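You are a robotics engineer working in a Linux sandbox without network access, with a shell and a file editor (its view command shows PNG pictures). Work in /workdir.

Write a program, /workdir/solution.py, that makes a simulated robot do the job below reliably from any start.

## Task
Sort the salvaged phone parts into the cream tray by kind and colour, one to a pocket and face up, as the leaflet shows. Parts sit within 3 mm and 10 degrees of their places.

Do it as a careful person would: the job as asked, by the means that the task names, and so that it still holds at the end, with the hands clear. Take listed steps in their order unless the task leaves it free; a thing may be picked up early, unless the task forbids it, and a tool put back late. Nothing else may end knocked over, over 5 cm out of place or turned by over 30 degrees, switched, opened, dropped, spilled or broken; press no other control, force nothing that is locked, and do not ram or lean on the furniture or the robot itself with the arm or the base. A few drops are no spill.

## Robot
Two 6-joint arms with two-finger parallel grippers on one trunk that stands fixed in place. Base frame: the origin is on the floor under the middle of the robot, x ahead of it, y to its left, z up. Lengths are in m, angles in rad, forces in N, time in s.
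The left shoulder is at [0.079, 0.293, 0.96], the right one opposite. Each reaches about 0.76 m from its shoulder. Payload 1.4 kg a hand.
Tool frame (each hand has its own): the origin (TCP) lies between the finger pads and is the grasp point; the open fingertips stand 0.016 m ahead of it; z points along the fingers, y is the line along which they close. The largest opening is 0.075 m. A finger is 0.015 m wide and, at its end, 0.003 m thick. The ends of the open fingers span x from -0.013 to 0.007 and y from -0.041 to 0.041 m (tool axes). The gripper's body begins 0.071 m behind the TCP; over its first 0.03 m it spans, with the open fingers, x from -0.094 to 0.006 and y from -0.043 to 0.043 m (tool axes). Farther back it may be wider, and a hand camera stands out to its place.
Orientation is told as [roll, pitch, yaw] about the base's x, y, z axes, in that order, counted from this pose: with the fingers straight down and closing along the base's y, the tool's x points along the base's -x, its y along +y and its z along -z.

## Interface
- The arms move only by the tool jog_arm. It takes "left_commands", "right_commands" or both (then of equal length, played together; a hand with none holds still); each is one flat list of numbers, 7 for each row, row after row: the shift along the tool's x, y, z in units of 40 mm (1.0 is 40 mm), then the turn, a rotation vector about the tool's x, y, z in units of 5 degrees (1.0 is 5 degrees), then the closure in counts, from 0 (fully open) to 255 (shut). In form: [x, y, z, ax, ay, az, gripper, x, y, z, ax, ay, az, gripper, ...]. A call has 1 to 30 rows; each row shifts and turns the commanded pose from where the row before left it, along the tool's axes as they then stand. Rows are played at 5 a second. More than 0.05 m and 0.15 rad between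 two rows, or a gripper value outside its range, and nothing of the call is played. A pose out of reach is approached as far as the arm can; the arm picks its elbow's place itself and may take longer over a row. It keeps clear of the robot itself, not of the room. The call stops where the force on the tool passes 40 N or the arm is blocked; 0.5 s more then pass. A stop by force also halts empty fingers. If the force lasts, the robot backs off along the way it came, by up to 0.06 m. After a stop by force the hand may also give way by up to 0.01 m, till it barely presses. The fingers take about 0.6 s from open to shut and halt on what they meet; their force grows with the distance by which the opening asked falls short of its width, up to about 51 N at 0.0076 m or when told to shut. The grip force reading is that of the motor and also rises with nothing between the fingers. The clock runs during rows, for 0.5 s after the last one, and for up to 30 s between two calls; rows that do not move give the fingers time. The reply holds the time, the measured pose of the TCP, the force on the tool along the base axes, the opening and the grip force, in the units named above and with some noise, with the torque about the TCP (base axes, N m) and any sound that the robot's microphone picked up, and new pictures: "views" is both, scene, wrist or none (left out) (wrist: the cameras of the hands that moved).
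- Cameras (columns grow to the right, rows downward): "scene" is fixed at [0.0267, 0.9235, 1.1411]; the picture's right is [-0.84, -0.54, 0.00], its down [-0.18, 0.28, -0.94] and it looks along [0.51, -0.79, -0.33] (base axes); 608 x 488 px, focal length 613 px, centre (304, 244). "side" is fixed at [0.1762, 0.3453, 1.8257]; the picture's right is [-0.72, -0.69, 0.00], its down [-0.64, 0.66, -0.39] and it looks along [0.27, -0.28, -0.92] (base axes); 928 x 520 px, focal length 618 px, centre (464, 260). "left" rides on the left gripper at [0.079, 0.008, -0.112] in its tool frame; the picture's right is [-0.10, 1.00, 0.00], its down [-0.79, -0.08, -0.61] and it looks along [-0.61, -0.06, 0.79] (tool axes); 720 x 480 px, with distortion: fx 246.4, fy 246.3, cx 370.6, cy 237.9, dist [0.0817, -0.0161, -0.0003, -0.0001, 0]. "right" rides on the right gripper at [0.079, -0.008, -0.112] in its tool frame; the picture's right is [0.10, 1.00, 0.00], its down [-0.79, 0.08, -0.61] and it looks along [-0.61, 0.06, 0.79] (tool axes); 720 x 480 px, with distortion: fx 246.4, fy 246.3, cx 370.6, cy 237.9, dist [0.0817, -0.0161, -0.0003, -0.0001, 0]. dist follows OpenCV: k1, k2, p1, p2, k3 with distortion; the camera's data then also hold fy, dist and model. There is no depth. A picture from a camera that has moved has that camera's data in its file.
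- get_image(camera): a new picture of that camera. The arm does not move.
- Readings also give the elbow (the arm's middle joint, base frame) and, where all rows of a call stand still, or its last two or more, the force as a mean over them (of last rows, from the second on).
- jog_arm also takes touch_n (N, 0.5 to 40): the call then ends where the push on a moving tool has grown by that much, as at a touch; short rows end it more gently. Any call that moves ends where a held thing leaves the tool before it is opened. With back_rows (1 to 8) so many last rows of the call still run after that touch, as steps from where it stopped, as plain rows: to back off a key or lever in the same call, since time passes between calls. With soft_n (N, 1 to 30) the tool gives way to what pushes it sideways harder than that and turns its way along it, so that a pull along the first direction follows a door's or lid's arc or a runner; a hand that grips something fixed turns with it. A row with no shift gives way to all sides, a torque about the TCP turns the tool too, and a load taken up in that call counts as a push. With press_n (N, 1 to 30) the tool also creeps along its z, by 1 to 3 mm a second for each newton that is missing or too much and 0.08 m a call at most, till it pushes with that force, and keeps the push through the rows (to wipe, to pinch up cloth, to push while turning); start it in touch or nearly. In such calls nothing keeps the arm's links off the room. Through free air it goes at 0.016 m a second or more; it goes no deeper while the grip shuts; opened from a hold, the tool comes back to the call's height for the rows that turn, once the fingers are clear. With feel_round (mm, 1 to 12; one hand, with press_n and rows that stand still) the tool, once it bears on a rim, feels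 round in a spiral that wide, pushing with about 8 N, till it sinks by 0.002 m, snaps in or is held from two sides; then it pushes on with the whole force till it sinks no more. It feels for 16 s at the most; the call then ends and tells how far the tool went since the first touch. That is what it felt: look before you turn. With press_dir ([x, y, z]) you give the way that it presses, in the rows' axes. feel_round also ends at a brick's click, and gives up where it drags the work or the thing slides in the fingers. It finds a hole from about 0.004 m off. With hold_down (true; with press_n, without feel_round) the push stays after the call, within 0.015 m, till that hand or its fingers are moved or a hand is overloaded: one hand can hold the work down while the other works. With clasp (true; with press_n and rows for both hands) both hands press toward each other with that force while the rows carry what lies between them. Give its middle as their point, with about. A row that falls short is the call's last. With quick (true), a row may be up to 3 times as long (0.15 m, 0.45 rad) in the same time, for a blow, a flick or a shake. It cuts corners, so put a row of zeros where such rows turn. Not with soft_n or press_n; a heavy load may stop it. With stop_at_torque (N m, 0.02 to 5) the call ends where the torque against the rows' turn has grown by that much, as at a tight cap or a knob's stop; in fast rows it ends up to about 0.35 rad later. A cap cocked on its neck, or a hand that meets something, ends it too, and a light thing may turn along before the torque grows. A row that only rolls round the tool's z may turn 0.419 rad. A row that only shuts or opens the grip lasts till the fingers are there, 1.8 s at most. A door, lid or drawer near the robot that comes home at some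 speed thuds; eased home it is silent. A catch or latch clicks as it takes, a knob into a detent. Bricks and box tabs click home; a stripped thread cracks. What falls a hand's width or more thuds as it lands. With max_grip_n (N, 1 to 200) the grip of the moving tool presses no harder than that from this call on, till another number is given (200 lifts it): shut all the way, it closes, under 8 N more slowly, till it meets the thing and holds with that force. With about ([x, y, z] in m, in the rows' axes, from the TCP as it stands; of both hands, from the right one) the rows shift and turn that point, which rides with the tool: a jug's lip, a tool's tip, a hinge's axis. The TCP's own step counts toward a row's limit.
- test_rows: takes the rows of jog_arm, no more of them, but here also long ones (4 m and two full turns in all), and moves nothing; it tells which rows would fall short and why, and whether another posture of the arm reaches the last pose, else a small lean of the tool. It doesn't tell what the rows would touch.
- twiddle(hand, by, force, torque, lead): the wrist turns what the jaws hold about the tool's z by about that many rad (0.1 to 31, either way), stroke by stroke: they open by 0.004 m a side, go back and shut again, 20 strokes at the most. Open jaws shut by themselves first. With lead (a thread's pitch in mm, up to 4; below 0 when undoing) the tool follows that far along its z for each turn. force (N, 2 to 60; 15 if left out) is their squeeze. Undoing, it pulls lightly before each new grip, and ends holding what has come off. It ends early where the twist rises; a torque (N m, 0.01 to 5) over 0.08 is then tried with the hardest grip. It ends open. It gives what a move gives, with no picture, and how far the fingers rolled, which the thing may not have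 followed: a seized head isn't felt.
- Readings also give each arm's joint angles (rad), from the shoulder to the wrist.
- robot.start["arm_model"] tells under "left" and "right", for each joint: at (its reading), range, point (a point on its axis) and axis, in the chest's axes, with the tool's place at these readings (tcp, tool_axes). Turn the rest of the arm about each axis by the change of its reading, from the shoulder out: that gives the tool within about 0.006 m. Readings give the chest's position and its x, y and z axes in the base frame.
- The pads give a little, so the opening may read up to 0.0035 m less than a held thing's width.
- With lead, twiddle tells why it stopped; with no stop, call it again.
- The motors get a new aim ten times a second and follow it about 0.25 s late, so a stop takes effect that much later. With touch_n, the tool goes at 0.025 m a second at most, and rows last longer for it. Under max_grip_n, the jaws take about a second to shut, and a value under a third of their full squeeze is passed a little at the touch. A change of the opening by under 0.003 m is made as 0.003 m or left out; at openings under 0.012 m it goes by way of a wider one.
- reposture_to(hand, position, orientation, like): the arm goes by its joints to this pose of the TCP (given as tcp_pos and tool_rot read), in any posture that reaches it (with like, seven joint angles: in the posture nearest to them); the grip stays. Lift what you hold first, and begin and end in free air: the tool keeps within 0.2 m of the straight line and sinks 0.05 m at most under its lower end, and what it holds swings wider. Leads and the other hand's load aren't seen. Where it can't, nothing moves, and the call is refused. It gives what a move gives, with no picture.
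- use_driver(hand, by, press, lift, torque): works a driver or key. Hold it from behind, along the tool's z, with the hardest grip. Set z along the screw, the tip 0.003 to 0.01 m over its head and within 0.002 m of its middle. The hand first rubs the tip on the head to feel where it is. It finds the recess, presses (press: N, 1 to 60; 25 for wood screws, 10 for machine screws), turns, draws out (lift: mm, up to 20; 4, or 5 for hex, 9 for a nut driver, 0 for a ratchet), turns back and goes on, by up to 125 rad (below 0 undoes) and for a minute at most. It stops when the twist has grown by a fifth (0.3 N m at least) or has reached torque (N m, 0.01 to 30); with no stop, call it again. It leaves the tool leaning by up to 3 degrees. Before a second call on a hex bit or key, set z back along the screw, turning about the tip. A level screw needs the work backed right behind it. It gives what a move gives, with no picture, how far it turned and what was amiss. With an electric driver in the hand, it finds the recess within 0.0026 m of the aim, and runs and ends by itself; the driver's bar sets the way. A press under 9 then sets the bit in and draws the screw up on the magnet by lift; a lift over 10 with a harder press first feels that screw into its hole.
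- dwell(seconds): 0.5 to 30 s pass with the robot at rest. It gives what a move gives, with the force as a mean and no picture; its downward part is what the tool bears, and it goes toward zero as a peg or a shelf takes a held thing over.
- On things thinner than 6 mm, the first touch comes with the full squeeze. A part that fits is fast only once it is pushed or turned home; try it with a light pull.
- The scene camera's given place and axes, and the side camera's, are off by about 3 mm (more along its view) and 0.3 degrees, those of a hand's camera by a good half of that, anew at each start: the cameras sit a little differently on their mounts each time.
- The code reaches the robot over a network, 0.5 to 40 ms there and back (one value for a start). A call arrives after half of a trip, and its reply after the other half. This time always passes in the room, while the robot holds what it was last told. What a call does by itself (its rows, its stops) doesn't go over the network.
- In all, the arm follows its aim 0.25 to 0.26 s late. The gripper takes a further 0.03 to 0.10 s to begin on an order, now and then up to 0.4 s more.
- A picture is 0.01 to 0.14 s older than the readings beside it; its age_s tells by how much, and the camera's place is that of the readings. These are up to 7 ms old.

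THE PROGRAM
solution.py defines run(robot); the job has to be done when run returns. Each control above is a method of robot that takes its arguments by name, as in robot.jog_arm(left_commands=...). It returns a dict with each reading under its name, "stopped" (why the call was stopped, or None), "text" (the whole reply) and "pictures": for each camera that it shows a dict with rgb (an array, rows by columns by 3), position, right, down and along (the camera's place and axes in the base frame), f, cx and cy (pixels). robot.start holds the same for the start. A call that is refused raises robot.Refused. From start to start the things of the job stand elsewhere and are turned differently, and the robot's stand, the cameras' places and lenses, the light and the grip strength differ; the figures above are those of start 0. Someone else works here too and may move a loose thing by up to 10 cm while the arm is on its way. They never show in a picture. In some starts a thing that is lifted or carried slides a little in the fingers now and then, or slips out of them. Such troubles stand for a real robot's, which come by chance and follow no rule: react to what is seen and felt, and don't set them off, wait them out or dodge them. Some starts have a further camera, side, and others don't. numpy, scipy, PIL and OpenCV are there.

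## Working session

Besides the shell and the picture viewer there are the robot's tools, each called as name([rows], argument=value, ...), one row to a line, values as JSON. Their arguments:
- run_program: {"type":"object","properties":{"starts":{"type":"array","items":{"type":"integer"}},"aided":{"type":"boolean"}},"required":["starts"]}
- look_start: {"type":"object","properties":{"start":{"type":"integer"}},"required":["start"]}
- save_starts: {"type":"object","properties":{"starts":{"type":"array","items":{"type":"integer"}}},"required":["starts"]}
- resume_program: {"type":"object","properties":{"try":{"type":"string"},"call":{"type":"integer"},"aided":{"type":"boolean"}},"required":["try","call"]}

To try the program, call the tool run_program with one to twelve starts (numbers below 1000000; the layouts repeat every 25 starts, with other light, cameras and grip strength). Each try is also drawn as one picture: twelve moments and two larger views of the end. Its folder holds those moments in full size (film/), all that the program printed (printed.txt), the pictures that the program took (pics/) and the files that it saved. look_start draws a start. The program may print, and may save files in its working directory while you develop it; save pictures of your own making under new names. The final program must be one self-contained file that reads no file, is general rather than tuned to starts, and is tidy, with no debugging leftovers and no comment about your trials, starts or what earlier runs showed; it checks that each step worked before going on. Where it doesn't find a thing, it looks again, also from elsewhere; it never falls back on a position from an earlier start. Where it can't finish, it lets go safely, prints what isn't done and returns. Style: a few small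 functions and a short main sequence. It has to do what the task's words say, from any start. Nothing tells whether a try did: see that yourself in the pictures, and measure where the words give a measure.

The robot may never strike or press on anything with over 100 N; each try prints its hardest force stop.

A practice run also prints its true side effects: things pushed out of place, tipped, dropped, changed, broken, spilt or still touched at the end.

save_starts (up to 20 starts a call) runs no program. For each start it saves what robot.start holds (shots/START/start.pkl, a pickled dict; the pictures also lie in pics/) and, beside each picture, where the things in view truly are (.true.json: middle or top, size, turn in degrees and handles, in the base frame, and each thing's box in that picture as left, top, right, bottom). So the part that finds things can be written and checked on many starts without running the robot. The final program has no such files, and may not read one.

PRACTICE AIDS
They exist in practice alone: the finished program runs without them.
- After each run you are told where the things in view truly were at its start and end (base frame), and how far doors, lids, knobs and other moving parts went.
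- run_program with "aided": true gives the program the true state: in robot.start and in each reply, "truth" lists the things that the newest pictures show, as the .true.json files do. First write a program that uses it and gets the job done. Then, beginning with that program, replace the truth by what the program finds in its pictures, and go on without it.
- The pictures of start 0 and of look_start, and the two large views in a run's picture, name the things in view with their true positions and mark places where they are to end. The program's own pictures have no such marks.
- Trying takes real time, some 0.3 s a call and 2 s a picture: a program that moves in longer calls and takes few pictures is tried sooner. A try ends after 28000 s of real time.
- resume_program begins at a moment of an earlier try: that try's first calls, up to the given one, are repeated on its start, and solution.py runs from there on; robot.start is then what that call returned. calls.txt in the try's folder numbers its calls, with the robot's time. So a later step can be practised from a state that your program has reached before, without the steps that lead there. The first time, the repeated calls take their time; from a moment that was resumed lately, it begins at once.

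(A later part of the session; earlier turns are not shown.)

View /workdir/runs/018_start26/film.png

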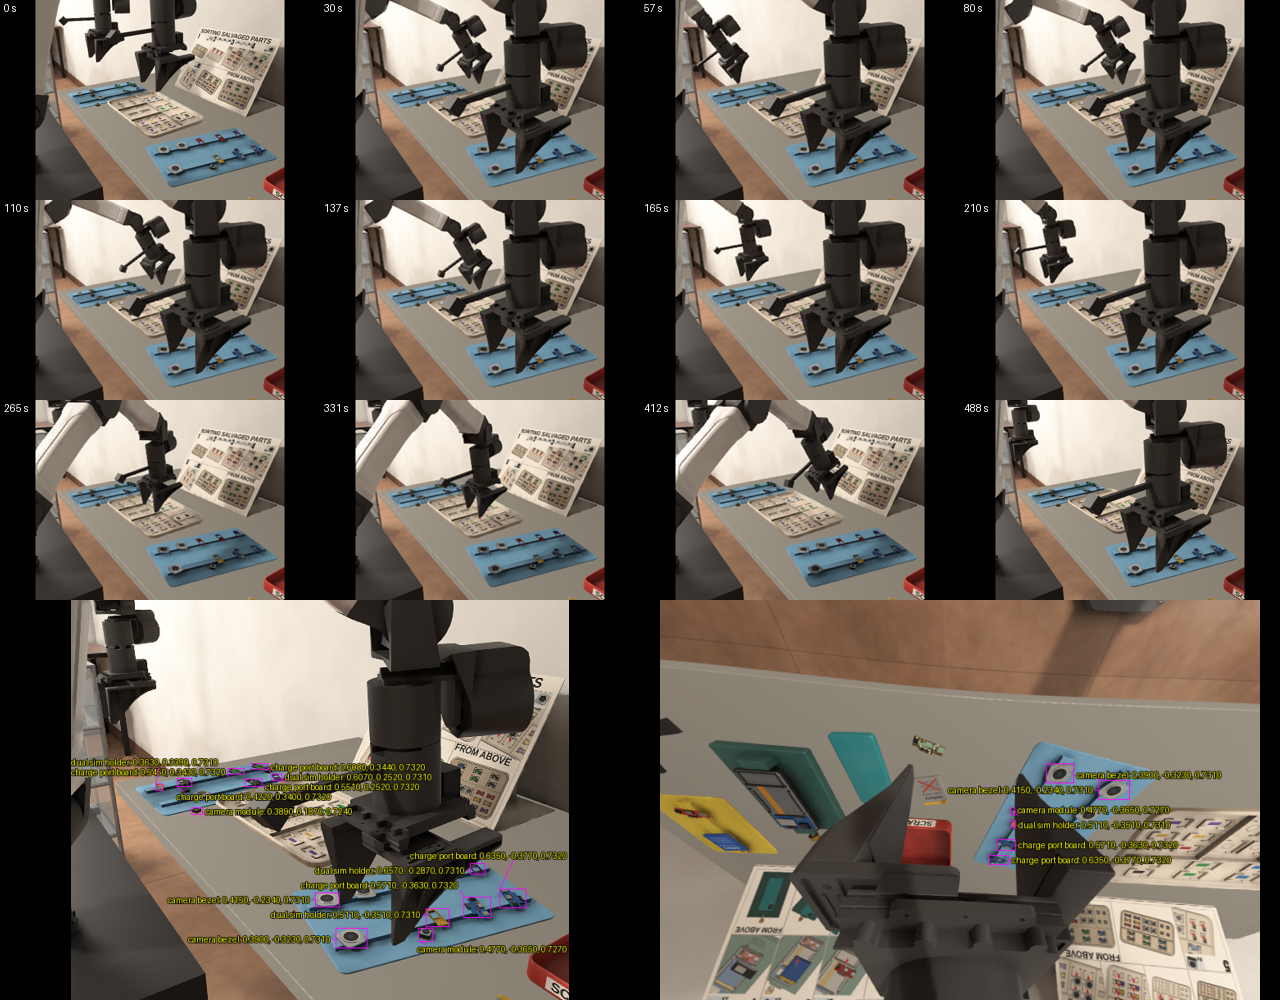

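```bash
cd /workdir/dev; ls; wc -l p*.py x_main.py; cat p1_geometry.py
```

```text
S18.pkl
__pycache__
a1.py
a2.py
a3.py
a4.py
a5.py
a6.py
a7.py
allviews.pkl
allviews2.pkl
b1.py
b2.py
b3.py
b4.py
build.sh
c1.py
c10.py
c11.py
c12.py
c13.py
c14.py
c15.py
c2.py
c3.py
c4.py
c5.py
c6.py
c7.py
c8.py
c9.py
core.py
core_old.py
d1.py
d10.py
d11.py
d12.py
d13.py
d2.py
d3.py
d4.py
d5.py
d6.py
d7.py
d8.py
d9.py
det29.pkl
det35.pkl
det39.pkl
det43.pkl
det45.pkl
det47.pkl
e1.py
e2.py
e3.py
e4.py
edge.py
fits.pkl
g29.png
g35.png
g39.png
g43.png
g45.png
g47.png
geo.py
jarm.py
kin.py
leaf.png
lib.py
log.py
m1.png
m2.png
m5.png
m6.png
mask_left.png
mask_right.png
mont.py
o1.txt
o2.txt
p1_geometry.py
p2_vision.py
p3_tray.py
p4_arm.py
p5_scene.py
p6_plan.py
p7_moves.py
replay.py
rot.py
t1.py
t10.py
t11.py
t12.py
t13.py
t2.py
t3.py
t4.py
t5.py
t6.py
t7.py
t8.py
t9.py
trayviews.pkl
truth.py
x_fric.py
x_main.py
x_survey.py
xarm.py
  166 p1_geometry.py
  209 p2_vision.py
   31 p3_tray.py
  196 p4_arm.py
   50 p5_scene.py
   79 p6_plan.py
  101 p7_moves.py
   60 x_main.py
  892 total
"""Sorts the phone parts into the tray. All places are in the tray's frame, whose origin is the middle of its floor."""
from dataclasses import dataclass
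from itertools import product

import cv2
import numpy as np
from scipy.spatial.transform import Rotation

MM = 1e-3
norm, inv = np.linalg.norm, np.linalg.inv


# ---------------------------------------------------------------- geometry

def turn(v):
    return Rotation.from_rotvec(v).as_matrix()


def pose(p, R=np.eye(3)):
    T = np.eye(4)
    T[:3, :3], T[:3, 3] = R, p
    return T


def level(p, yaw=0.0):
    return pose(p, turn([0, 0, yaw]))


def heading(T):
    return np.arctan2(-T[0, 1], T[1, 1])


def apply(T, P):
    return P @ T[:3, :3].T + T[:3, 3]


def moved(T, d):
    return pose(T[:3, 3] + d[:3], turn(d[3:]) @ T[:3, :3])


def raised(T, dz):
    return pose([0, 0, dz]) @ T


def diff(A, B):
    return np.r_[(A - B)[:3, 3], Rotation.from_matrix(A[:3, :3] @ B[:3, :3].T).as_rotvec()]


def gap(A, B):
    return norm((A - B)[:2, 3])


def rect(x0, x1, y0, y1):
    return np.array([(x0, y0), (x1, y0), (x1, y1), (x0, y1)], float)


def disc(r, x=0, y=0, n=16):
    a = (np.arange(n) + 0.5) * 2 * np.pi / n
    return np.c_[x + r * np.cos(a), y + r * np.sin(a)]


def rounded(x, y, r):
    corners = disc(r, n=24)
    return corners + np.sign(corners) * [x - r, y - r]


def edges(poly, z, inside=(0, 0, 0), depth=0, style=0, step=2.0):
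    """Edge points of a polygon in mm: place, tangent, depth of the side below, style, and how the colour inside differs, if known."""
    rows = []
    for a, b in zip(poly, np.roll(poly, -1, 0)):
        n = max(1, int(norm(b - a) / step))
        rows += [[*(a + (b - a) * (i + 0.5) / n) * MM, z * MM, *(b - a) / norm(b - a), 0, depth * MM, style, *inside] for i in range(n)]
    return np.array(rows)


def placed(T, E):
    return np.c_[apply(T, E[:, :3]), E[:, 3:6] @ T[:3, :3].T, E[:, 6:]]


def cells(P):
    """The index of points in a map of the whole table."""
    return tuple(np.clip(np.rint(P[..., :2] / MM).astype(int) + np.array(MAP) // 2, 0, np.array(MAP) - 1).T)


def paint(canvas, poly, T, value):
    """Fills a polygon (mm, in the frame T) on a map with a pixel for each mm and the origin at its middle."""
    xy = (poly @ T[:2, :2].T + T[:2, 3] / MM + np.array(canvas.shape) // 2)[:, ::-1]
    return cv2.fillPoly(canvas, [(xy * 16).round().astype(np.int32)], float(value), shift=4)


# ---------------------------------------------------------------- the things on the table (sizes in mm)

@dataclass(eq=False)
class Kind:
    name: str
    size: tuple
    edges: np.ndarray
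    mark: np.ndarray  # the edges of what is printed in its pocket
    face: float  # the height of the face that is looked for, with its tinted shape, the holes in that, and spots to take its colour from
    tinted: np.ndarray
    holes: tuple
    spots: np.ndarray
    hues: dict = None  # log red / green and log blue / green
    symmetry: int = 1
    grip_at: float = 0
    tips: tuple = (-2.5, 0.8)  # the best and the greatest height of the fingertips over its underside


PLATE = np.array([(-11.5, -19.8), (-8.5, -22), (2, -22), (2, -12), (11.5, -12), (11.5, 3.7), (8, 3.7), (8, 15), (3, 15), (3, 22), (-11.5, 22)])
SHIELD, PORT, WINDOW = rect(-10.6, -2.3, 13.8, 21.7), rect(-11.5, -4.1, -4.5, 4.5), rect(-5.4, 5.4, -15.4, 1.2)
LINE, FACING = 1, -1  # styles of edge: a printed line, and one that shows only from its own side
DARK, LIGHT, GOLD, LENS, DYED = (-0.6, -0.6, -0.5), (0.6, 0.6, 0.5), (0.9, 0.4, -0.3), (-0.3, 0.3, 1.1), (0.3, -0.55, -0.8)
BOARD = Kind('board', (23, 44, 3.2),
             np.vstack([edges(PLATE, 0.7, DARK, 0.7), edges(SHIELD, 2.9), edges(PORT, 3.1),
                        edges(disc(2.2, -7.4, -9.5, 8), 2.2, GOLD), edges(rect(7.9, 9.5, -8.3, 2.3), 2.4, GOLD, step=2.5)]),
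             edges(rect(-5.72, 5.72, -10.95, 10.95), 0, DARK, step=3.7), 1, PLATE, (SHIELD, PORT),
             np.array([*product((2, 4), range(-9, 14, 3)), *product((-6, -8), (7, 9, 11))]),
             {'blue': (-0.46, 0.37), 'green': (-0.6, -0.54), 'black': (0.03, -0.07)}, grip_at=-3.5)
HOLDER = Kind('holder', (15, 36, 2), np.vstack([edges(rect(-7.3, 7.3, -18, 18), 1.5, DYED, 1.5), edges(WINDOW[::-1], 1.5, DYED, 1.5)]),
              edges(rect(-3.8, 3.8, -8.95, 8.95), 0, DARK, step=3.5), 1.5, rect(-7.3, 7.3, -18, 18), (WINDOW,),
              np.array([*product((-6, 6), range(-16, 17, 4)), *product((-3, 0, 3), (-16.7, 3, 9, 16))]), {'red': (1.24, 0.13), 'yellow': (0.23, -0.8), 'purple': (0.41, 0.58)})
BEZEL = Kind('bezel', (32, 32, 3),
             np.vstack([edges(rounded(16, 16, 8.2), 2.3, depth=2.3), edges(disc(9.5, n=24), 3, DARK), edges(disc(3.7, n=10), 3, LENS)]),
             edges(disc(7.44), 0, style=LINE), 3, disc(9.5), (), disc(13.5), symmetry=4)
MODULE = Kind('module', (14, 14, 7.5),
              np.vstack([edges(rect(-6.9, 6.9, -6.9, 6.9), 6, depth=6), edges(rect(-6.4, 6.4, -6.4, 6.4), 6, LIGHT, style=FACING),
                         edges(rect(-7, 7, -7, 7), 0.8, -np.array(GOLD), style=FACING), edges(disc(4.7), 7.3, DARK), edges(disc(2.1, n=10), 7.3, LENS)]),
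              edges(disc(2.8), 0, style=LINE), 7.2, disc(1.9), (), disc(6.2), symmetry=4, tips=(2.5, 4))


@dataclass(eq=False)
class Part:
    """A part where it lies, or as a pocket is to hold it. T is the middle of its underside."""
    kind: Kind
    colour: str
    T: np.ndarray
    trust: float = 1
    view: object = None

    def __str__(self):
        return self.kind.name if self.kind.symmetry > 1 else f'{self.colour} {self.kind.name}'

    def like(self, other):
        return self.kind is other.kind and self.colour == other.colour

    def fills(self, pocket):
        twist = abs((heading(self.T) * self.kind.symmetry + np.pi) % (2 * np.pi) - np.pi) / self.kind.symmetry
        return self.like(pocket) and gap(self.T, pocket.T) < 0.0021 and twist < 0.14 and self.T[2, 3] < 0.0014 and self.T[2, 2] > 0.997

    def hides(self, other):
        """Whether other is only another sighting of this part, or of a piece of it."""
        if other.kind is MODULE:
            return gap(self.T, other.T) < 0.013 and (self.kind is MODULE or other.trust < self.trust / 2)
        return gap(self.T, other.T) < (0.012 if other.trust > 0.7 * self.trust else 0.031) and (self.kind is not MODULE or other.kind is BEZEL)


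POCKETS = [Part(kind, colour, pose([x * MM, y * MM, 0])) for kind, colour, x, y in (
    [(BOARD, c, x, y) for c, y in (('blue', 100.3), ('green', 0), ('black', -100.3)) for x in (86.9, 47.8)]
    + [(HOLDER, c, x, y) for c, x in (('red', -7.35), ('yellow', -42.45), ('purple', -77.55)) for y in (-65.2, -124.35)]
    + [(BEZEL, 'black', x, y) for x in (-17.4, -68.55) for y in (43.1, -3.05)]
    + [(MODULE, 'black', x, y) for x in (-17.4, -68.55) for y in (135.5, 97.3)])]
TABLE, MAT_TOP, RIB_TOP, WALL = -7 * MM, -4 * MM, 3 * MM, 3 * MM
MAP = (641, 1201)
RIM, FLOOR = rounded(114.5, 173.5, 30), rounded(102, 160, 18)
DIVIDERS = [rect(18, 24.5, -165, 165), rect(-108, 20, 70, 76.5), rect(-108, 20, -35.5, -29)]
MAT, RIBS = rounded(160, 95, 12), [rect(-148, 156, y - 9, y + 9) for y in (-46, 46)]
```

```bash
cd /workdir/dev; cat p2_vision.py p3_tray.py
```

```text
# ---------------------------------------------------------------- pictures

def finger_edges(width):
    lines = np.array([[(-11, 0.05, 9.3), (-26, 0.45, -7.5)], [(6.3, 3.9, 9), (6.3, 7.6, -11)], [(6.3, 10.3, -19), (6.3, 19.6, -41)]]) * MM
    return np.array([[*(a + (b - a) * t), *(b - a) / norm(b - a), 0, 0, 0, 0, 0] for side in (1, -1)
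                     for a, b in (lines + [0, width / 2, 0]) * [1, side, 1] for t in np.linspace(0, 1, 12)])


def gripper_hulls(width):
    finger = np.array([(7, 0, 16), (7, 4, 16), (-8, 0, 15), (7, 9, -14), (-30, 0, -14)]) * MM
    root = np.array([(7, 0, -14), (7, 9, -14), (-30, 0, -14), (7, 26, -57), (7, 26, -75), (-60, 0, -45), (-60, 0, -75), (7, 0, -75)]) * MM
    body = np.array(list(product((12, -94), (-50, 50), (-70, -150)))) * MM
    return [(h + [0, width / 2, 0]) * [1, s, 1] for h in (finger, root) for s in (1, -1)] + [body]


def sample(img, uv):
    uv = uv.astype(np.float32)
    return cv2.remap(img, uv[..., 0], uv[..., 1], cv2.INTER_CUBIC if img.dtype == np.float32 else cv2.INTER_NEAREST)


class View:
    """A hand camera's picture, with its pose T and a mask of what the gripper leaves free."""

    def __init__(self, picture, mount=None, width=0):
        axes = np.array([picture[k] for k in ('right', 'down', 'along')]).T
        self.lens, self.T = picture, pose(picture['position'], Rotation.from_matrix(axes).as_matrix())
        self.img = cv2.GaussianBlur(picture['rgb'].astype(np.float32), (0, 0), 0.6)
        self.free = np.ones(self.img.shape[:2], np.uint8)
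        for hull in gripper_hulls(width) if mount is not None else []:
            cv2.fillConvexPoly(self.free, cv2.convexHull(self.pixels(hull, mount).round().astype(np.int32)), 0)
        self.free = cv2.erode(self.free, np.ones((3, 3)), borderValue=0)

    def pixels(self, P, T=None):
        T = self.T if T is None else T
        q = (P - T[:3, 3]) @ T[:3, :3]
        x, y = np.moveaxis(q[..., :2] / np.maximum(q[..., 2:], 1e-2), -1, 0)
        k1, k2, p1, p2, _ = self.lens['dist']
        r2 = np.minimum(x * x + y * y, 3.6)
        d = 1 + k1 * r2 + k2 * r2 * r2
        x, y = x * d + 2 * p1 * x * y + p2 * (r2 + 2 * x * x), y * d + p1 * (r2 + 2 * y * y) + 2 * p2 * x * y
        return np.stack([self.lens['f'] * x + self.lens['cx'], self.lens['fy'] * y + self.lens['cy']], -1)

    def shows(self, E):
        """The share of these points that is in sight."""
        return sample(self.free, self.pixels(E[None, :, :3])).mean()

    def from_above(self, middle, shape):
        """The picture as a map of the level plane through middle, a pixel to the mm, and where that map is of use."""
        xs, ys = ((np.arange(n) - n // 2) * MM for n in shape)
        P = middle + np.stack(np.broadcast_arrays(xs[:, None], ys, 0), -1)
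        uv = self.pixels(P)
        return np.maximum(sample(self.img, uv), 0), sample(self.free, uv) * (norm(P - self.T[:3, 3], axis=2) < 0.3)

    def profiles(self, E, T, shifts):
        """Edge strength across each visible model edge, and how far a change of T shifts that edge."""
        P, t = E[:, :3].copy(), E[:, 3:6]
        sight = apply(inv(T), self.T[:3, 3]) - P
        facing = (sight * np.cross(t, [0, 0, 1])).sum(1) / norm(sight, axis=1)
        P[:, 2] -= (facing > 0) * E[:, 6]
        P = apply(T, P)
        uv = self.pixels(P)
        D = np.stack([self.pixels(P + step) - uv for step in np.eye(3) * 1e-5], 2) * 1e5
        n = np.einsum('ijk,ik->ij', D, t @ T[:3, :3].T)[:, ::-1] * [1, -1]
        n /= norm(n, axis=1, keepdims=True) + 1e-12
        g = np.einsum('ij,ijk->ik', n, D)
        across = np.arange(shifts[0] - 2, shifts[-1] + 2.1, 0.5)
        colours = sample(self.img, uv[:, None] + across[:, None] * n[:, None])
        step = colours[:, 5:-3] - colours[:, 3:-5]
        step = np.where(E[:, 8:].any(1)[:, None], np.einsum('ijk,ik->ij', step, E[:, 8:]), norm(step, axis=2))
        line = (colours[:, 8:] + colours[:, :-8] - 2 * colours[:, 4:-4]).mean(2)
        seen = (sample(self.free, uv[None])[0] > 0) & ((E[:, 7] != FACING) | (facing > 0.2))
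        return np.maximum(np.where(E[:, 7:8] == LINE, line, step), 0)[seen], np.c_[g, np.cross(P - T[:3, 3], g)][seen]


def search(S, J, shifts, sigma):
    """The change of pose, sampled within about sigma, that puts the most edges on strong ones."""
    S, best, dice = S / (S + 30), np.zeros(6), np.random.default_rng(0)
    for spread in (1.3, 0.5, 0.25, 0.12):
        D = best + dice.normal(size=(800, 6)) * sigma * spread
        D[0] = best
        k = np.clip((D @ J.T - shifts[0]) * 2 + 0.5, 0, len(shifts) - 1).astype(int)
        best = D[(S[np.arange(len(S)), k].mean(1) - 0.002 * ((D / sigma) ** 2).sum(1)).argmax()]
    return best


def nearest_peaks(S, shifts):
    peaks = np.where((S[:, 1:-1] >= S[:, 2:]) & (S[:, 1:-1] > S[:, :-2]), S[:, 1:-1], 0)
    i, k = np.arange(len(S)), (peaks * np.exp(-(shifts[1:-1] / shifts[-1]) ** 2)).argmax(1)
    a, b, c = S[i, k], S[i, k + 1], S[i, k + 2]
    return shifts[k + 1] + 0.25 * np.clip((a - c) / np.minimum(a - 2 * b + c, -1e-6), -1, 1), np.clip((peaks[i, k] - 6) / 14, 0, 1)


def fit(E, prior, views, sigma, reaches=(8, 3, 2, 1.5)):
    """Moves an edge model onto the pictures. Gives its pose, the share of edges that agree, and the information matrix."""
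    T, sigma = prior, np.array(sigma)
    stiffness = np.diag(sigma ** -2)
    for reach in reaches:
        shifts = np.arange(-reach, reach + 0.1, 0.5)
        S, J = (np.vstack(a) for a in zip(*[view.profiles(E, T, shifts) for view in views]))
        if len(S) < 8:
            return prior, 0, np.zeros((6, 6))
        if reach > 4:
            T = moved(T, search(S, J, shifts, sigma))
            continue
        e, weight = nearest_peaks(S, shifts)
        d = np.zeros(6)
        for scale in (0.6, 0.4, 0.3, 0.25):
            w = weight / (1 + ((e - J @ d) / (scale * reach)) ** 2) ** 2 / 0.5 ** 2
            H = J.T @ (w[:, None] * J)
            d = np.linalg.solve(H + stiffness, J.T @ (w * e) - stiffness @ diff(T, prior))
        T = moved(T, d)
    return T, (weight * np.exp(-((e - J @ d) / 0.7) ** 2)).sum() / max(len(S), 20), H


# ---------------------------------------------------------------- finding things

LYING = [0.002, 0.002, 0.002, 0.05, 0.05, 0.12]


def matches(feature, valid, poly, holes, yaws, least):
    """Poses on a map at which the feature is high in a shape and low around it, with their correlation, the best first."""
    half, scores = int(norm(poly, axis=1).max() + 4), []
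    feature, valid = (cv2.copyMakeBorder(m.astype(np.float32), *[half] * 4, cv2.BORDER_CONSTANT) for m in (feature, valid))
    for yaw in yaws:
        T = level([0, 0, 0], yaw)
        shape = paint(np.zeros((2 * half + 1,) * 2, np.float32), poly, T, 1)
        window = cv2.dilate(shape, np.ones((7, 7)))
        for hole in holes:
            paint(shape, hole, T, 0)
        n = window.sum()
        shape = (shape - shape.sum() / n) * window
        both, mean, square = (cv2.matchTemplate(m, t / n, cv2.TM_CCORR) for m, t in ((feature, shape), (feature, window), (feature ** 2, window)))
        scores.append(both / np.sqrt((square - mean ** 2 + 0.02) * (shape ** 2).sum() / n))
    best, which = np.max(scores, 0) * valid[half:-half, half:-half], np.argmax(scores, 0)
    peaks = np.argwhere((best == cv2.dilate(best, np.ones((13, 13)))) & (best > least))
    return [(level([*(p - np.array(best.shape) // 2) * MM, 0], yaws[which[*p]]), best[*p]) for p in sorted(peaks, key=lambda p: -best[*p])]


def colour_of(kind, T, view):
    """The colour of a part of this kind that lies face up at T, or None if the picture shows something else there."""
    def logs(spots):
        return np.log(np.maximum(sample(view.img, view.pixels(apply(T, np.c_[spots, [kind.face] * len(spots)] * MM))[None])[0], 0) + 12)
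    if kind.hues:
        seen = logs(kind.spots)
        votes = {colour: (norm(seen[:, ::2] - seen[:, 1:2] - hue, axis=1) < 0.36).mean() for colour, hue in kind.hues.items()}
        return max(votes, key=votes.get) if max(votes.values()) > 0.2 else None
    lens, ring, body = (np.percentile(logs(kind.spots * r), share, 0) for r, share in ((0.14, 50), (0.52, 30), (1, 60)))
    return 'black' if (lens - ring) @ [-0.5, -0.5, 1] > 0.08 and (body - ring).mean() > 0.35 else None


def slid(T, eye, z):
    """The pose that the eye sees in the same direction at the height z."""
    return pose(eye + (T[:3, 3] - eye) * (z - eye[2]) / (T[2, 3] - eye[2]), T[:3, :3])


def grounded(T, view, height):
    for _ in range(2):
        T = slid(T, view.T[:3, 3], height(T[:3, 3]))
    return level(T[:3, 3], heading(T))


def locate(kind, T, view, height, spread=0.002):
    """A part's pose near T and the share of its edges that agree. It lies level on the ground unless another pose fits much better."""
    T, share, _ = fit(kind.edges, T, [view], [spread, spread, 0.001, 0.02, 0.02, 0.1], (max(5, spread * 3000), 5, 3, 2, 1.5))
    best = flat = fit(kind.edges, grounded(T, view, height), [view], [0.001, 0.001, 0.0008, 0.015, 0.015, 0.1], (5, 3, 2, 1.5))
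    if flat[1] < 0.68:
        face = pose([0, 0, kind.face * MM])
        lifts = [slid(flat[0] @ face, view.T[:3, 3], flat[0][2, 3] + dz + face[2, 3]) for dz in (0, 0.0045, 0.009)]
        starts = [moved(S, [0, 0, 0, *tilt, 0]) @ inv(face) for S in lifts for tilt in [(0, 0), *disc(0.25, n=6), *disc(0.55, n=10)]]
        best = max((fit(kind.edges, S, [view], [0.002] * 3 + [0.1, 0.1, 0.25], (5, 3, 2, 1.5)) for S in [T] + starts), key=lambda f: f[1])
    return (best if best[1] > flat[1] + 0.12 else flat)[:2]


def find_parts(view, height, kinds=(BOARD, HOLDER, BEZEL, MODULE)):
    """The parts that a picture seems to show. height gives the height of the ground at a point."""
    eye, found = view.T[:3, 3], []
    middle = np.r_[eye[:2] + 0.1 * view.T[:2, 2], 0.003]
    img, valid = view.from_above(middle, (341, 421))
    red, green, blue = np.moveaxis(np.log(img + 12), 2, 0)
    features = ((BOARD, -blue), (BOARD, 2 * red - 5.2 * green + 2.8 * blue), (HOLDER, red - np.minimum(green, blue)),
                (BEZEL, -green), (MODULE, 3 * blue - 1.5 * (red + green)))
    for kind, feature in features:
        if kind not in kinds or not valid.any():
            continue
        feature, face = np.where(valid, feature - np.median(feature[valid > 0]), 0), kind.face * MM
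        for T, score in matches(feature, valid, kind.tinted, kind.holes, np.radians(np.arange(0, 360, 12)) if kind.hues else [0], 0.38)[:30]:
            T = raised(grounded(pose(middle) @ T, view, lambda p: height(p) + face), -face)
            if view.shows(placed(T, kind.edges)) > 0.85 and colour_of(kind, T, view):
                starts = [T @ level([0, 0, 0], a) for a in np.radians([0, 180] if kind.hues else [0, 22, 45, 68])]
                T, share, _ = max((fit(kind.edges, S, [view], LYING, (5, 3, 2, 1.5)) for S in starts), key=lambda f: f[1])
                found.append(Part(kind, colour_of(kind, T, view), T, share * score, view))
    return [part for part in found if part.colour and part.trust > 0.1]


def find_mat(views):
    """The pose of the blue mat in these pictures, or None."""
    total, count = np.zeros(MAP), np.zeros(MAP)
    for view in views:
        img, valid = view.from_above([0, 0, MAT_TOP], MAP)
        total, count = total + valid * np.log((img[..., 2] + 12) / (img[..., 0] + 12)), count + valid
    blueness = total / np.maximum(count, 1)
    blue = (blueness > np.percentile(blueness[count > 0], 35) + 0.3) & (count > 0)
    for outline in cv2.findContours(cv2.morphologyEx(blue.T.astype(np.uint8), cv2.MORPH_OPEN, np.ones((9, 9))), cv2.RETR_EXTERNAL, cv2.CHAIN_APPROX_SIMPLE)[0]:
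        a, b, c, _ = sorted((cv2.boxPoints(cv2.minAreaRect(outline)) - np.array(MAP) // 2) * MM, key=lambda p: p[0])
        if abs(norm(a - b) - 0.19) < 0.012 and norm(c - a) > 0.22:
            yaw = np.arctan((a - b)[0] / (b - a)[1])
            return level([*(a + b) / 2, 0], yaw) @ pose([0.16, 0, 0])


LABELS = {'blue': (-1.1, -0.6, -0.1), 'green': (-1, -0.4, -1), 'black': (-1.4, -1.3, -1.2),
          'red': (-0.2, -1.3, -1.1), 'yellow': (0, -0.2, -0.8), 'purple': (-0.5, -0.9, -0.1)}
MARKS = np.vstack([placed(pocket.T, pocket.kind.mark) for pocket in POCKETS])


def find_tray(view):
    """The tray's pose in a picture, from its coloured labels, or None."""
    tint = np.log((view.img + 8) / (cv2.medianBlur(view.lens['rgb'], 41) + 8.0))
    count, blobs, stats, centres = cv2.connectedComponentsWithStats((tint.min(2) < -0.45) * view.free)
    pairs = []
    for i in range(1, count):
        if 15 < stats[i, 4] < 1500:
            colour = np.median(tint[blobs == i], 0)
            name = max(LABELS, key=lambda c: colour @ LABELS[c] / norm(LABELS[c]))
            pairs += [(*pocket.T[:3, 3], *centres[i]) for pocket in POCKETS[:12] if pocket.colour == name]
    if len(pairs) < 10:
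        return None
    P, uv = np.hsplit(np.array(pairs), [3])
    K = np.array([[view.lens['f'], 0, view.lens['cx']], [0, view.lens['fy'], view.lens['cy']], [0, 0, 1]])
    dice, best = np.random.default_rng(0), (4, None)
    for _ in range(4000):
        pick = dice.choice(len(P), 3, replace=False)
        for r, t in zip(*cv2.solveP3P(P[pick], uv[pick], K, np.array(view.lens['dist']), cv2.SOLVEPNP_AP3P)[1:]):
            T = view.T @ pose(t.ravel(), turn(np.nan_to_num(r.ravel())))
            if np.trace(T[:3, :3]) > 2.93 and abs(T[2, 3]) < 0.06:
                best = max(best, (np.exp(-((view.pixels(apply(T, P)) - uv) ** 2).sum(1) / 9).sum(), T), key=lambda b: b[0])
    if best[1] is not None:
        T, share, _ = fit(MARKS, best[1], [view], [0.002] * 3 + [0.01] * 3, (6, 3, 2, 1.5))
        return T if share > 0.55 else None
```

```bash
cd /workdir/dev; cat p4_arm.py p5_scene.py
```

```text
# ---------------------------------------------------------------- arms

JOINTS = [0, 1, 3, 4, 5, 6]
DOWN = np.diag([-1.0, 1.0, -1.0])
TIP = np.array([0.007, 0, 0.016])  # the lowest corner of the fingers, in the tool's frame
WIDE, GRIP_FORCE = 0.075, 12
LAG, SAG = np.array([4.5, 18.5, 8.5, 6, 7, 7]) / 1000, np.array([0, 4, 0, 1, 0, 0]) / 1000  # how far friction and weight keep each joint off its aim
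BACKLASH = 0.0033
# An arm's reading errors: six joint offsets, the hand's pose on the wrist, the size of the backlash, the place of the base.
ERROR_SIGMA = np.r_[[0.015] * 6, [0.005] * 3, [0.04] * 3, 0.4, 0.2, 0.2, 0.005]
MODEL_NOISE = np.diag(np.square([0.0008] * 3 + [0.0035] * 3))


def hand(tip, yaw=0.0, lean=0.0):
    """The tool's pose with the fingertips at tip, pointing down and, by lean, ahead."""
    R = turn([0, 0, yaw]) @ turn([0, -lean, 0]) @ DOWN
    return pose(np.asarray(tip) - R @ TIP, R)


class Arm:
    """One arm. It learns from its camera where the hand truly is, and allows for friction when it moves."""

    def __init__(self, robot, side):
        self.robot, self.side, self.sign = robot, side, 1 if side == 'left' else -1
        model = robot.start['arm_model'][side]
        chest = pose(robot.start['chest position'], Rotation.from_matrix(np.array(robot.start['chest axes']).T).as_matrix())
        self.zero, self.limits = np.array(model['at'])[JOINTS], np.array(model['range'])[JOINTS]
        self.points, self.axes = apply(chest, np.array(model['point'])[JOINTS]), np.array(model['axis'])[JOINTS] @ chest[:3, :3].T
        self.axes /= norm(self.axes, axis=1, keepdims=True)
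        self.tool = chest @ pose(model['tcp'], Rotation.from_matrix(np.array(model['tool_axes']).T).as_matrix())
        self.errors, self.doubt = np.r_[np.zeros(15), -0.727], np.diag(ERROR_SIGMA ** 2)
        self.fix, self.slack, self.opening, self.q, self.parked = np.eye(4), 0.0, WIDE, self.zero, False
        self.read(robot.start)
        self.aim, self.steps = self.q, 0
        self.mount = self.given_mount = inv(self.forward(self.q)[0]) @ View(robot.start['pictures'][side]).T

    def forward(self, q):
        T, axes, points = np.eye(4), [], []
        for R, axis, point in zip(turn(self.axes * (q - self.zero)[:, None]), self.axes, self.points):
            axes.append(T[:3, :3] @ axis)
            points.append(apply(T, point))
            T = T @ pose(point - R @ point, R)
        T = T @ self.tool
        return T, np.hstack([np.cross(axes, T[:3, 3] - points), axes]).T

    def model(self, q, slack, errors):
        T, J = self.forward(q + errors[:6] + np.eye(6)[0] * slack * (1 + errors[12]))
        return pose(errors[13:]) @ T @ moved(np.eye(4), errors[6:12]), J

    def true(self, q):
        T, J = self.model(q, self.slack, self.errors)
        return self.fix @ T, J

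    @property
    def T(self):
        return self.true(self.q)[0]

    @property
    def base(self):
        return self.errors[13:]

    def solve(self, T, place, q):
        for _ in range(15):
            F, J = place(q)
            e = diff(T, F)
            if abs(e).max() < 2e-5:
                return q
            d = np.linalg.solve(J.T @ J + 1e-6 * np.eye(6), J.T @ e)
            q = np.clip(q + d / max(1, abs(d).max() / 0.7), *self.limits.T)

    def joints(self, T, bend=0.5):
        """The readings at which the hand is truly at T with the elbow bent, as a straight arm sways. None if out of reach."""
        dx, dy = (T[:3, 3] - self.base - self.points[0])[:2]
        azimuth = np.arctan2(dy, dx)
        q = self.solve(T, self.true, np.array([-azimuth, 0.8, 1.4, 0.5, 1.57, (heading(T) - azimuth + np.pi) % (2 * np.pi) - np.pi]))
        if q is not None and q[2] > bend and (abs(q - self.limits.mean(1)) < np.ptp(self.limits, axis=1) / 2 - bend / 8).all():
            return q

    def strain(self, T):
        """How awkward a pose is for the arm: infinite out of reach, or where the camera would come near the leaflet."""
        q = self.joints(T, 0.66)
        if q is None or np.arcsin(T[0, 2]) < min(0.55, 9 * (apply(T, TIP)[0] - 0.055)) - 0.02 and abs(T[1, 3]) < 0.25 and T[0, 3] > 0.04:
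            return np.inf
        return 0.25 / (q[2] - 0.4) + (abs(2 * (q - self.limits.mean(1)) / np.ptp(self.limits, axis=1)) ** 4).sum() / 2

    def read(self, reply):
        T = pose(reply[self.side + '_tcp_pos'], Rotation.from_euler('xyz', reply[self.side + '_tool_rot']).as_matrix() @ DOWN)
        rough = np.array(reply[self.side + '_joint angles'])[JOINTS]
        q = self.solve(T, self.forward, rough)
        q = rough if q is None else q
        self.slack = np.clip(self.slack + self.q[0] - q[0], -BACKLASH, BACKLASH)
        self.q, self.width = q, reply[self.side + '_grip_width']

    def jog(self, steps, **options):
        rows = [float(v) for step in steps for v in (*step, 255 * (1 - self.opening / WIDE))]
        reply = self.robot.jog_arm(**{self.side + '_commands': rows}, views='none', **options)
        self.read(reply);self.text=str(reply['stopped'])+reply['text']
        if reply['stopped']:
            self.aim, self.steps = self.q, 0
        return not reply['stopped']

    def drive(self, aim):
        """Takes the commanded pose to that of the joint angles aim, with an even rise or fall. False if the arm was stopped."""
        A, B = self.forward(self.aim)[0], self.forward(aim)[0]
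        n = int(max(norm((B - A)[:3, 3]) / 0.03, abs(aim - self.aim).sum() / 0.14)) + 1
        path = [self.forward(q)[0] for q in np.linspace(self.aim, aim, n + 1)]
        path = [raised(T, z - T[2, 3]) for T, z in zip(path, np.linspace(A[2, 3], B[2, 3], n + 1))]
        steps = [diff(inv(a) @ b, np.eye(4)) / ([0.04] * 3 + [np.radians(5)] * 3) for a, b in zip(path, path[1:] + [B])]
        self.aim = aim
        return all(self.jog(steps[i:i + 30]) for i in range(0, len(steps), 30))

    def step(self, change):
        """Turns the joints by change, allowing for their friction, and learns from the result where the robot's own aim lies."""
        way = np.sign(change) * (abs(change) > 0.001)
        if not self.drive(self.q + change + way * LAG - SAG):
            return False
        self.steps += 1
        self.aim = self.aim + abs(way) * np.clip(self.q + way * LAG - SAG - self.aim, -0.02, 0.02) * max(0.15, 1 / (self.steps + 0.5))
        return True

    def miss(self, T):
        """From the fingertips' pose to theirs at T."""
        return diff(T @ pose(TIP), self.T @ pose(TIP))

    def go(self, T, within=0.008, tries=4):
        for _ in range(tries):
            q = self.joints(T)
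            if q is None or not self.step(q - self.q):
                print('   GO FAIL', q is None, self.text[:100])
                return False
            if norm(self.miss(T)[:3]) < within:
                return True
        return False

    def settle(self, T, within, tries):
        """Creeps up on T. Each joint that turns comes to rest a little off, so it turns only those that are worth it, mostly the wrist's."""
        weights = np.array([1, 1, 0.55, 0.035, 0.035, 0.04])
        for _ in range(tries):
            F, J = self.true(self.q)
            miss = self.miss(T) * weights
            if norm(miss[:3]) < within and norm(miss[3:]) < 0.0012:
                break
            J = np.vstack([J[:3] + np.cross(J[3:].T, F[:3, :3] @ TIP).T, J[3:]]) * weights[:, None]
            changes = [np.linalg.pinv(J * used) @ miss * used for used in list(product((0, 1), repeat=6))[1:]]
            change=min(changes, key=lambda d: norm(miss - J @ d) ** 2 + norm(0.0028 * J * (d != 0)) ** 2)
            if not self.step(change):
                return False
            print('   settle',''.join('.+-'[int(np.sign(c))] for c in change),-self.miss(T)*1e3)
        return True

    def set_fingers(self, opening):
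        self.opening = opening
        self.jog([np.zeros(6)], max_grip_n=GRIP_FORCE)

    def look(self):
        view = View(self.robot.get_image(camera=self.side)['pictures'][self.side], self.mount, self.width)
        q = self.solve(view.T @ inv(self.given_mount), self.forward, self.q)
        view.q, view.slack = self.q if q is None else q, self.slack
        view.T = self.model(view.q, view.slack, self.errors)[0] @ self.mount
        return view

    def find_fingers(self, view):
        """Sets where the camera sits on the hand, from the outlines of the open fingers."""
        bare = View(view.lens)
        bare.T = self.given_mount
        T, share, _ = fit(finger_edges(self.width), np.eye(4), [bare], [0.002] * 3 + [0.003] * 3, (9, 3, 2, 1.5))
        if share > 0.6:
            view.T = view.T @ inv(self.mount) @ inv(T) @ self.given_mount
            self.mount = inv(T) @ self.given_mount
        return share > 0.6

    def learn(self, view, T, H):
        """Updates the reading errors from a picture that showed the hand at T, with information H."""
        noise, errors = inv(H + np.eye(6)) + MODEL_NOISE, self.errors
        for _ in range(4):
            F = self.model(view.q, view.slack, errors)[0]
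            J = np.array([diff(self.model(view.q, view.slack, errors + d)[0], F) * 1e5 for d in np.eye(16) * 1e-5]).T
            gain = self.doubt @ J.T @ inv(J @ self.doubt @ J.T + noise)
            before, errors = errors, self.errors + gain @ (diff(T, F) + J @ (errors - self.errors))
            if abs(errors - before).max() < 0.005:
                break
        self.errors, self.doubt = errors, self.doubt - gain @ J @ self.doubt

    def localise(self, view, landmarks):
        """Sets the camera's pose from the readings and the landmarks in the picture. True if these were seen."""
        centre = pose((view.T @ inv(self.mount))[:3, 3])
        T, share, H = fit(placed(inv(centre), landmarks), centre, [view], [0.0025] * 3 + [0.008] * 3, (12, 5, 3, 2, 1.5))
        seen = centre @ inv(T) @ view.T @ inv(self.mount)
        if share > 0.5:
            self.learn(view, seen, H)
        F = self.model(view.q, view.slack, self.errors)[0]
        T = moved(F, np.linalg.solve(H + inv(MODEL_NOISE) / 2, H @ diff(seen, F)) * (share > 0.5))
        view.T, view.share, self.fix = T @ self.mount, share, T @ inv(F)
        return share > 0.5


# ---------------------------------------------------------------- what is known of the table

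SURE = 0.25


class Scene:
    def __init__(self):
        self.parts, self.mats = [], {}
        self.draw_ground()

    def draw_ground(self):
        self.ground, here = np.full(MAP, TABLE, np.float32), np.eye(4)
        layers = [(poly, T, z) for T in self.mats.values() for poly, z in ((MAT, MAT_TOP), (RIBS[0], RIB_TOP), (RIBS[1], RIB_TOP))]
        layers += [(RIM, here, 0.01), (FLOOR, here, 0)] + [(poly, here, 0.008) for poly in DIVIDERS]
        for pocket in POCKETS:
            x, y = np.array(pocket.kind.size[:2]) / 2
            layers += [(rect(-x - 3, x + 3, -y - 3, y + 3), pocket.T, WALL), (rect(-x - 1, x + 1, -y - 1, y + 1), pocket.T, 0)]
        for poly, T, z in layers:
            paint(self.ground, poly, T, z)

    def height(self, p):
        return self.ground[cells(p)]

    def notice(self, view):
        """Adds the parts in a picture. Of two that take up the same place, the one that was seen better stays."""
        parts, self.parts = self.parts + find_parts(view, self.height), []
        for part in sorted(parts, key=lambda part: -part.trust):
            if not any(other.hides(part) for other in self.parts):
                self.parts.append(part)

    def heights(self, without):
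        """The ground with the other parts on it."""
        heights = self.ground.copy()
        for part in sorted(self.parts, key=lambda part: part.T[2, 3] + part.kind.size[2] * MM):
            if part is not without and part.trust > SURE:
                x, y, z = part.kind.size
                paint(heights, rounded(x / 2, y / 2, 2), part.T, part.T[2, 3] + z * MM + norm(part.T[2, :2] * [x, y]) * MM / 2)
        return np.maximum(heights, self.ground)

    def filling(self, pocket):
        return next((part for part in self.parts if part.trust > SURE and part.fills(pocket)), None)

    def loose(self):
        return [part for part in self.parts if not any(part.fills(pocket) for pocket in POCKETS)]

    def landmarks(self):
        parts = [self.filling(pocket) for pocket in POCKETS]
        return np.vstack([placed(part.T, part.kind.edges[::3]) if part else placed(pocket.T, pocket.kind.mark) for part, pocket in zip(parts, POCKETS)])
```

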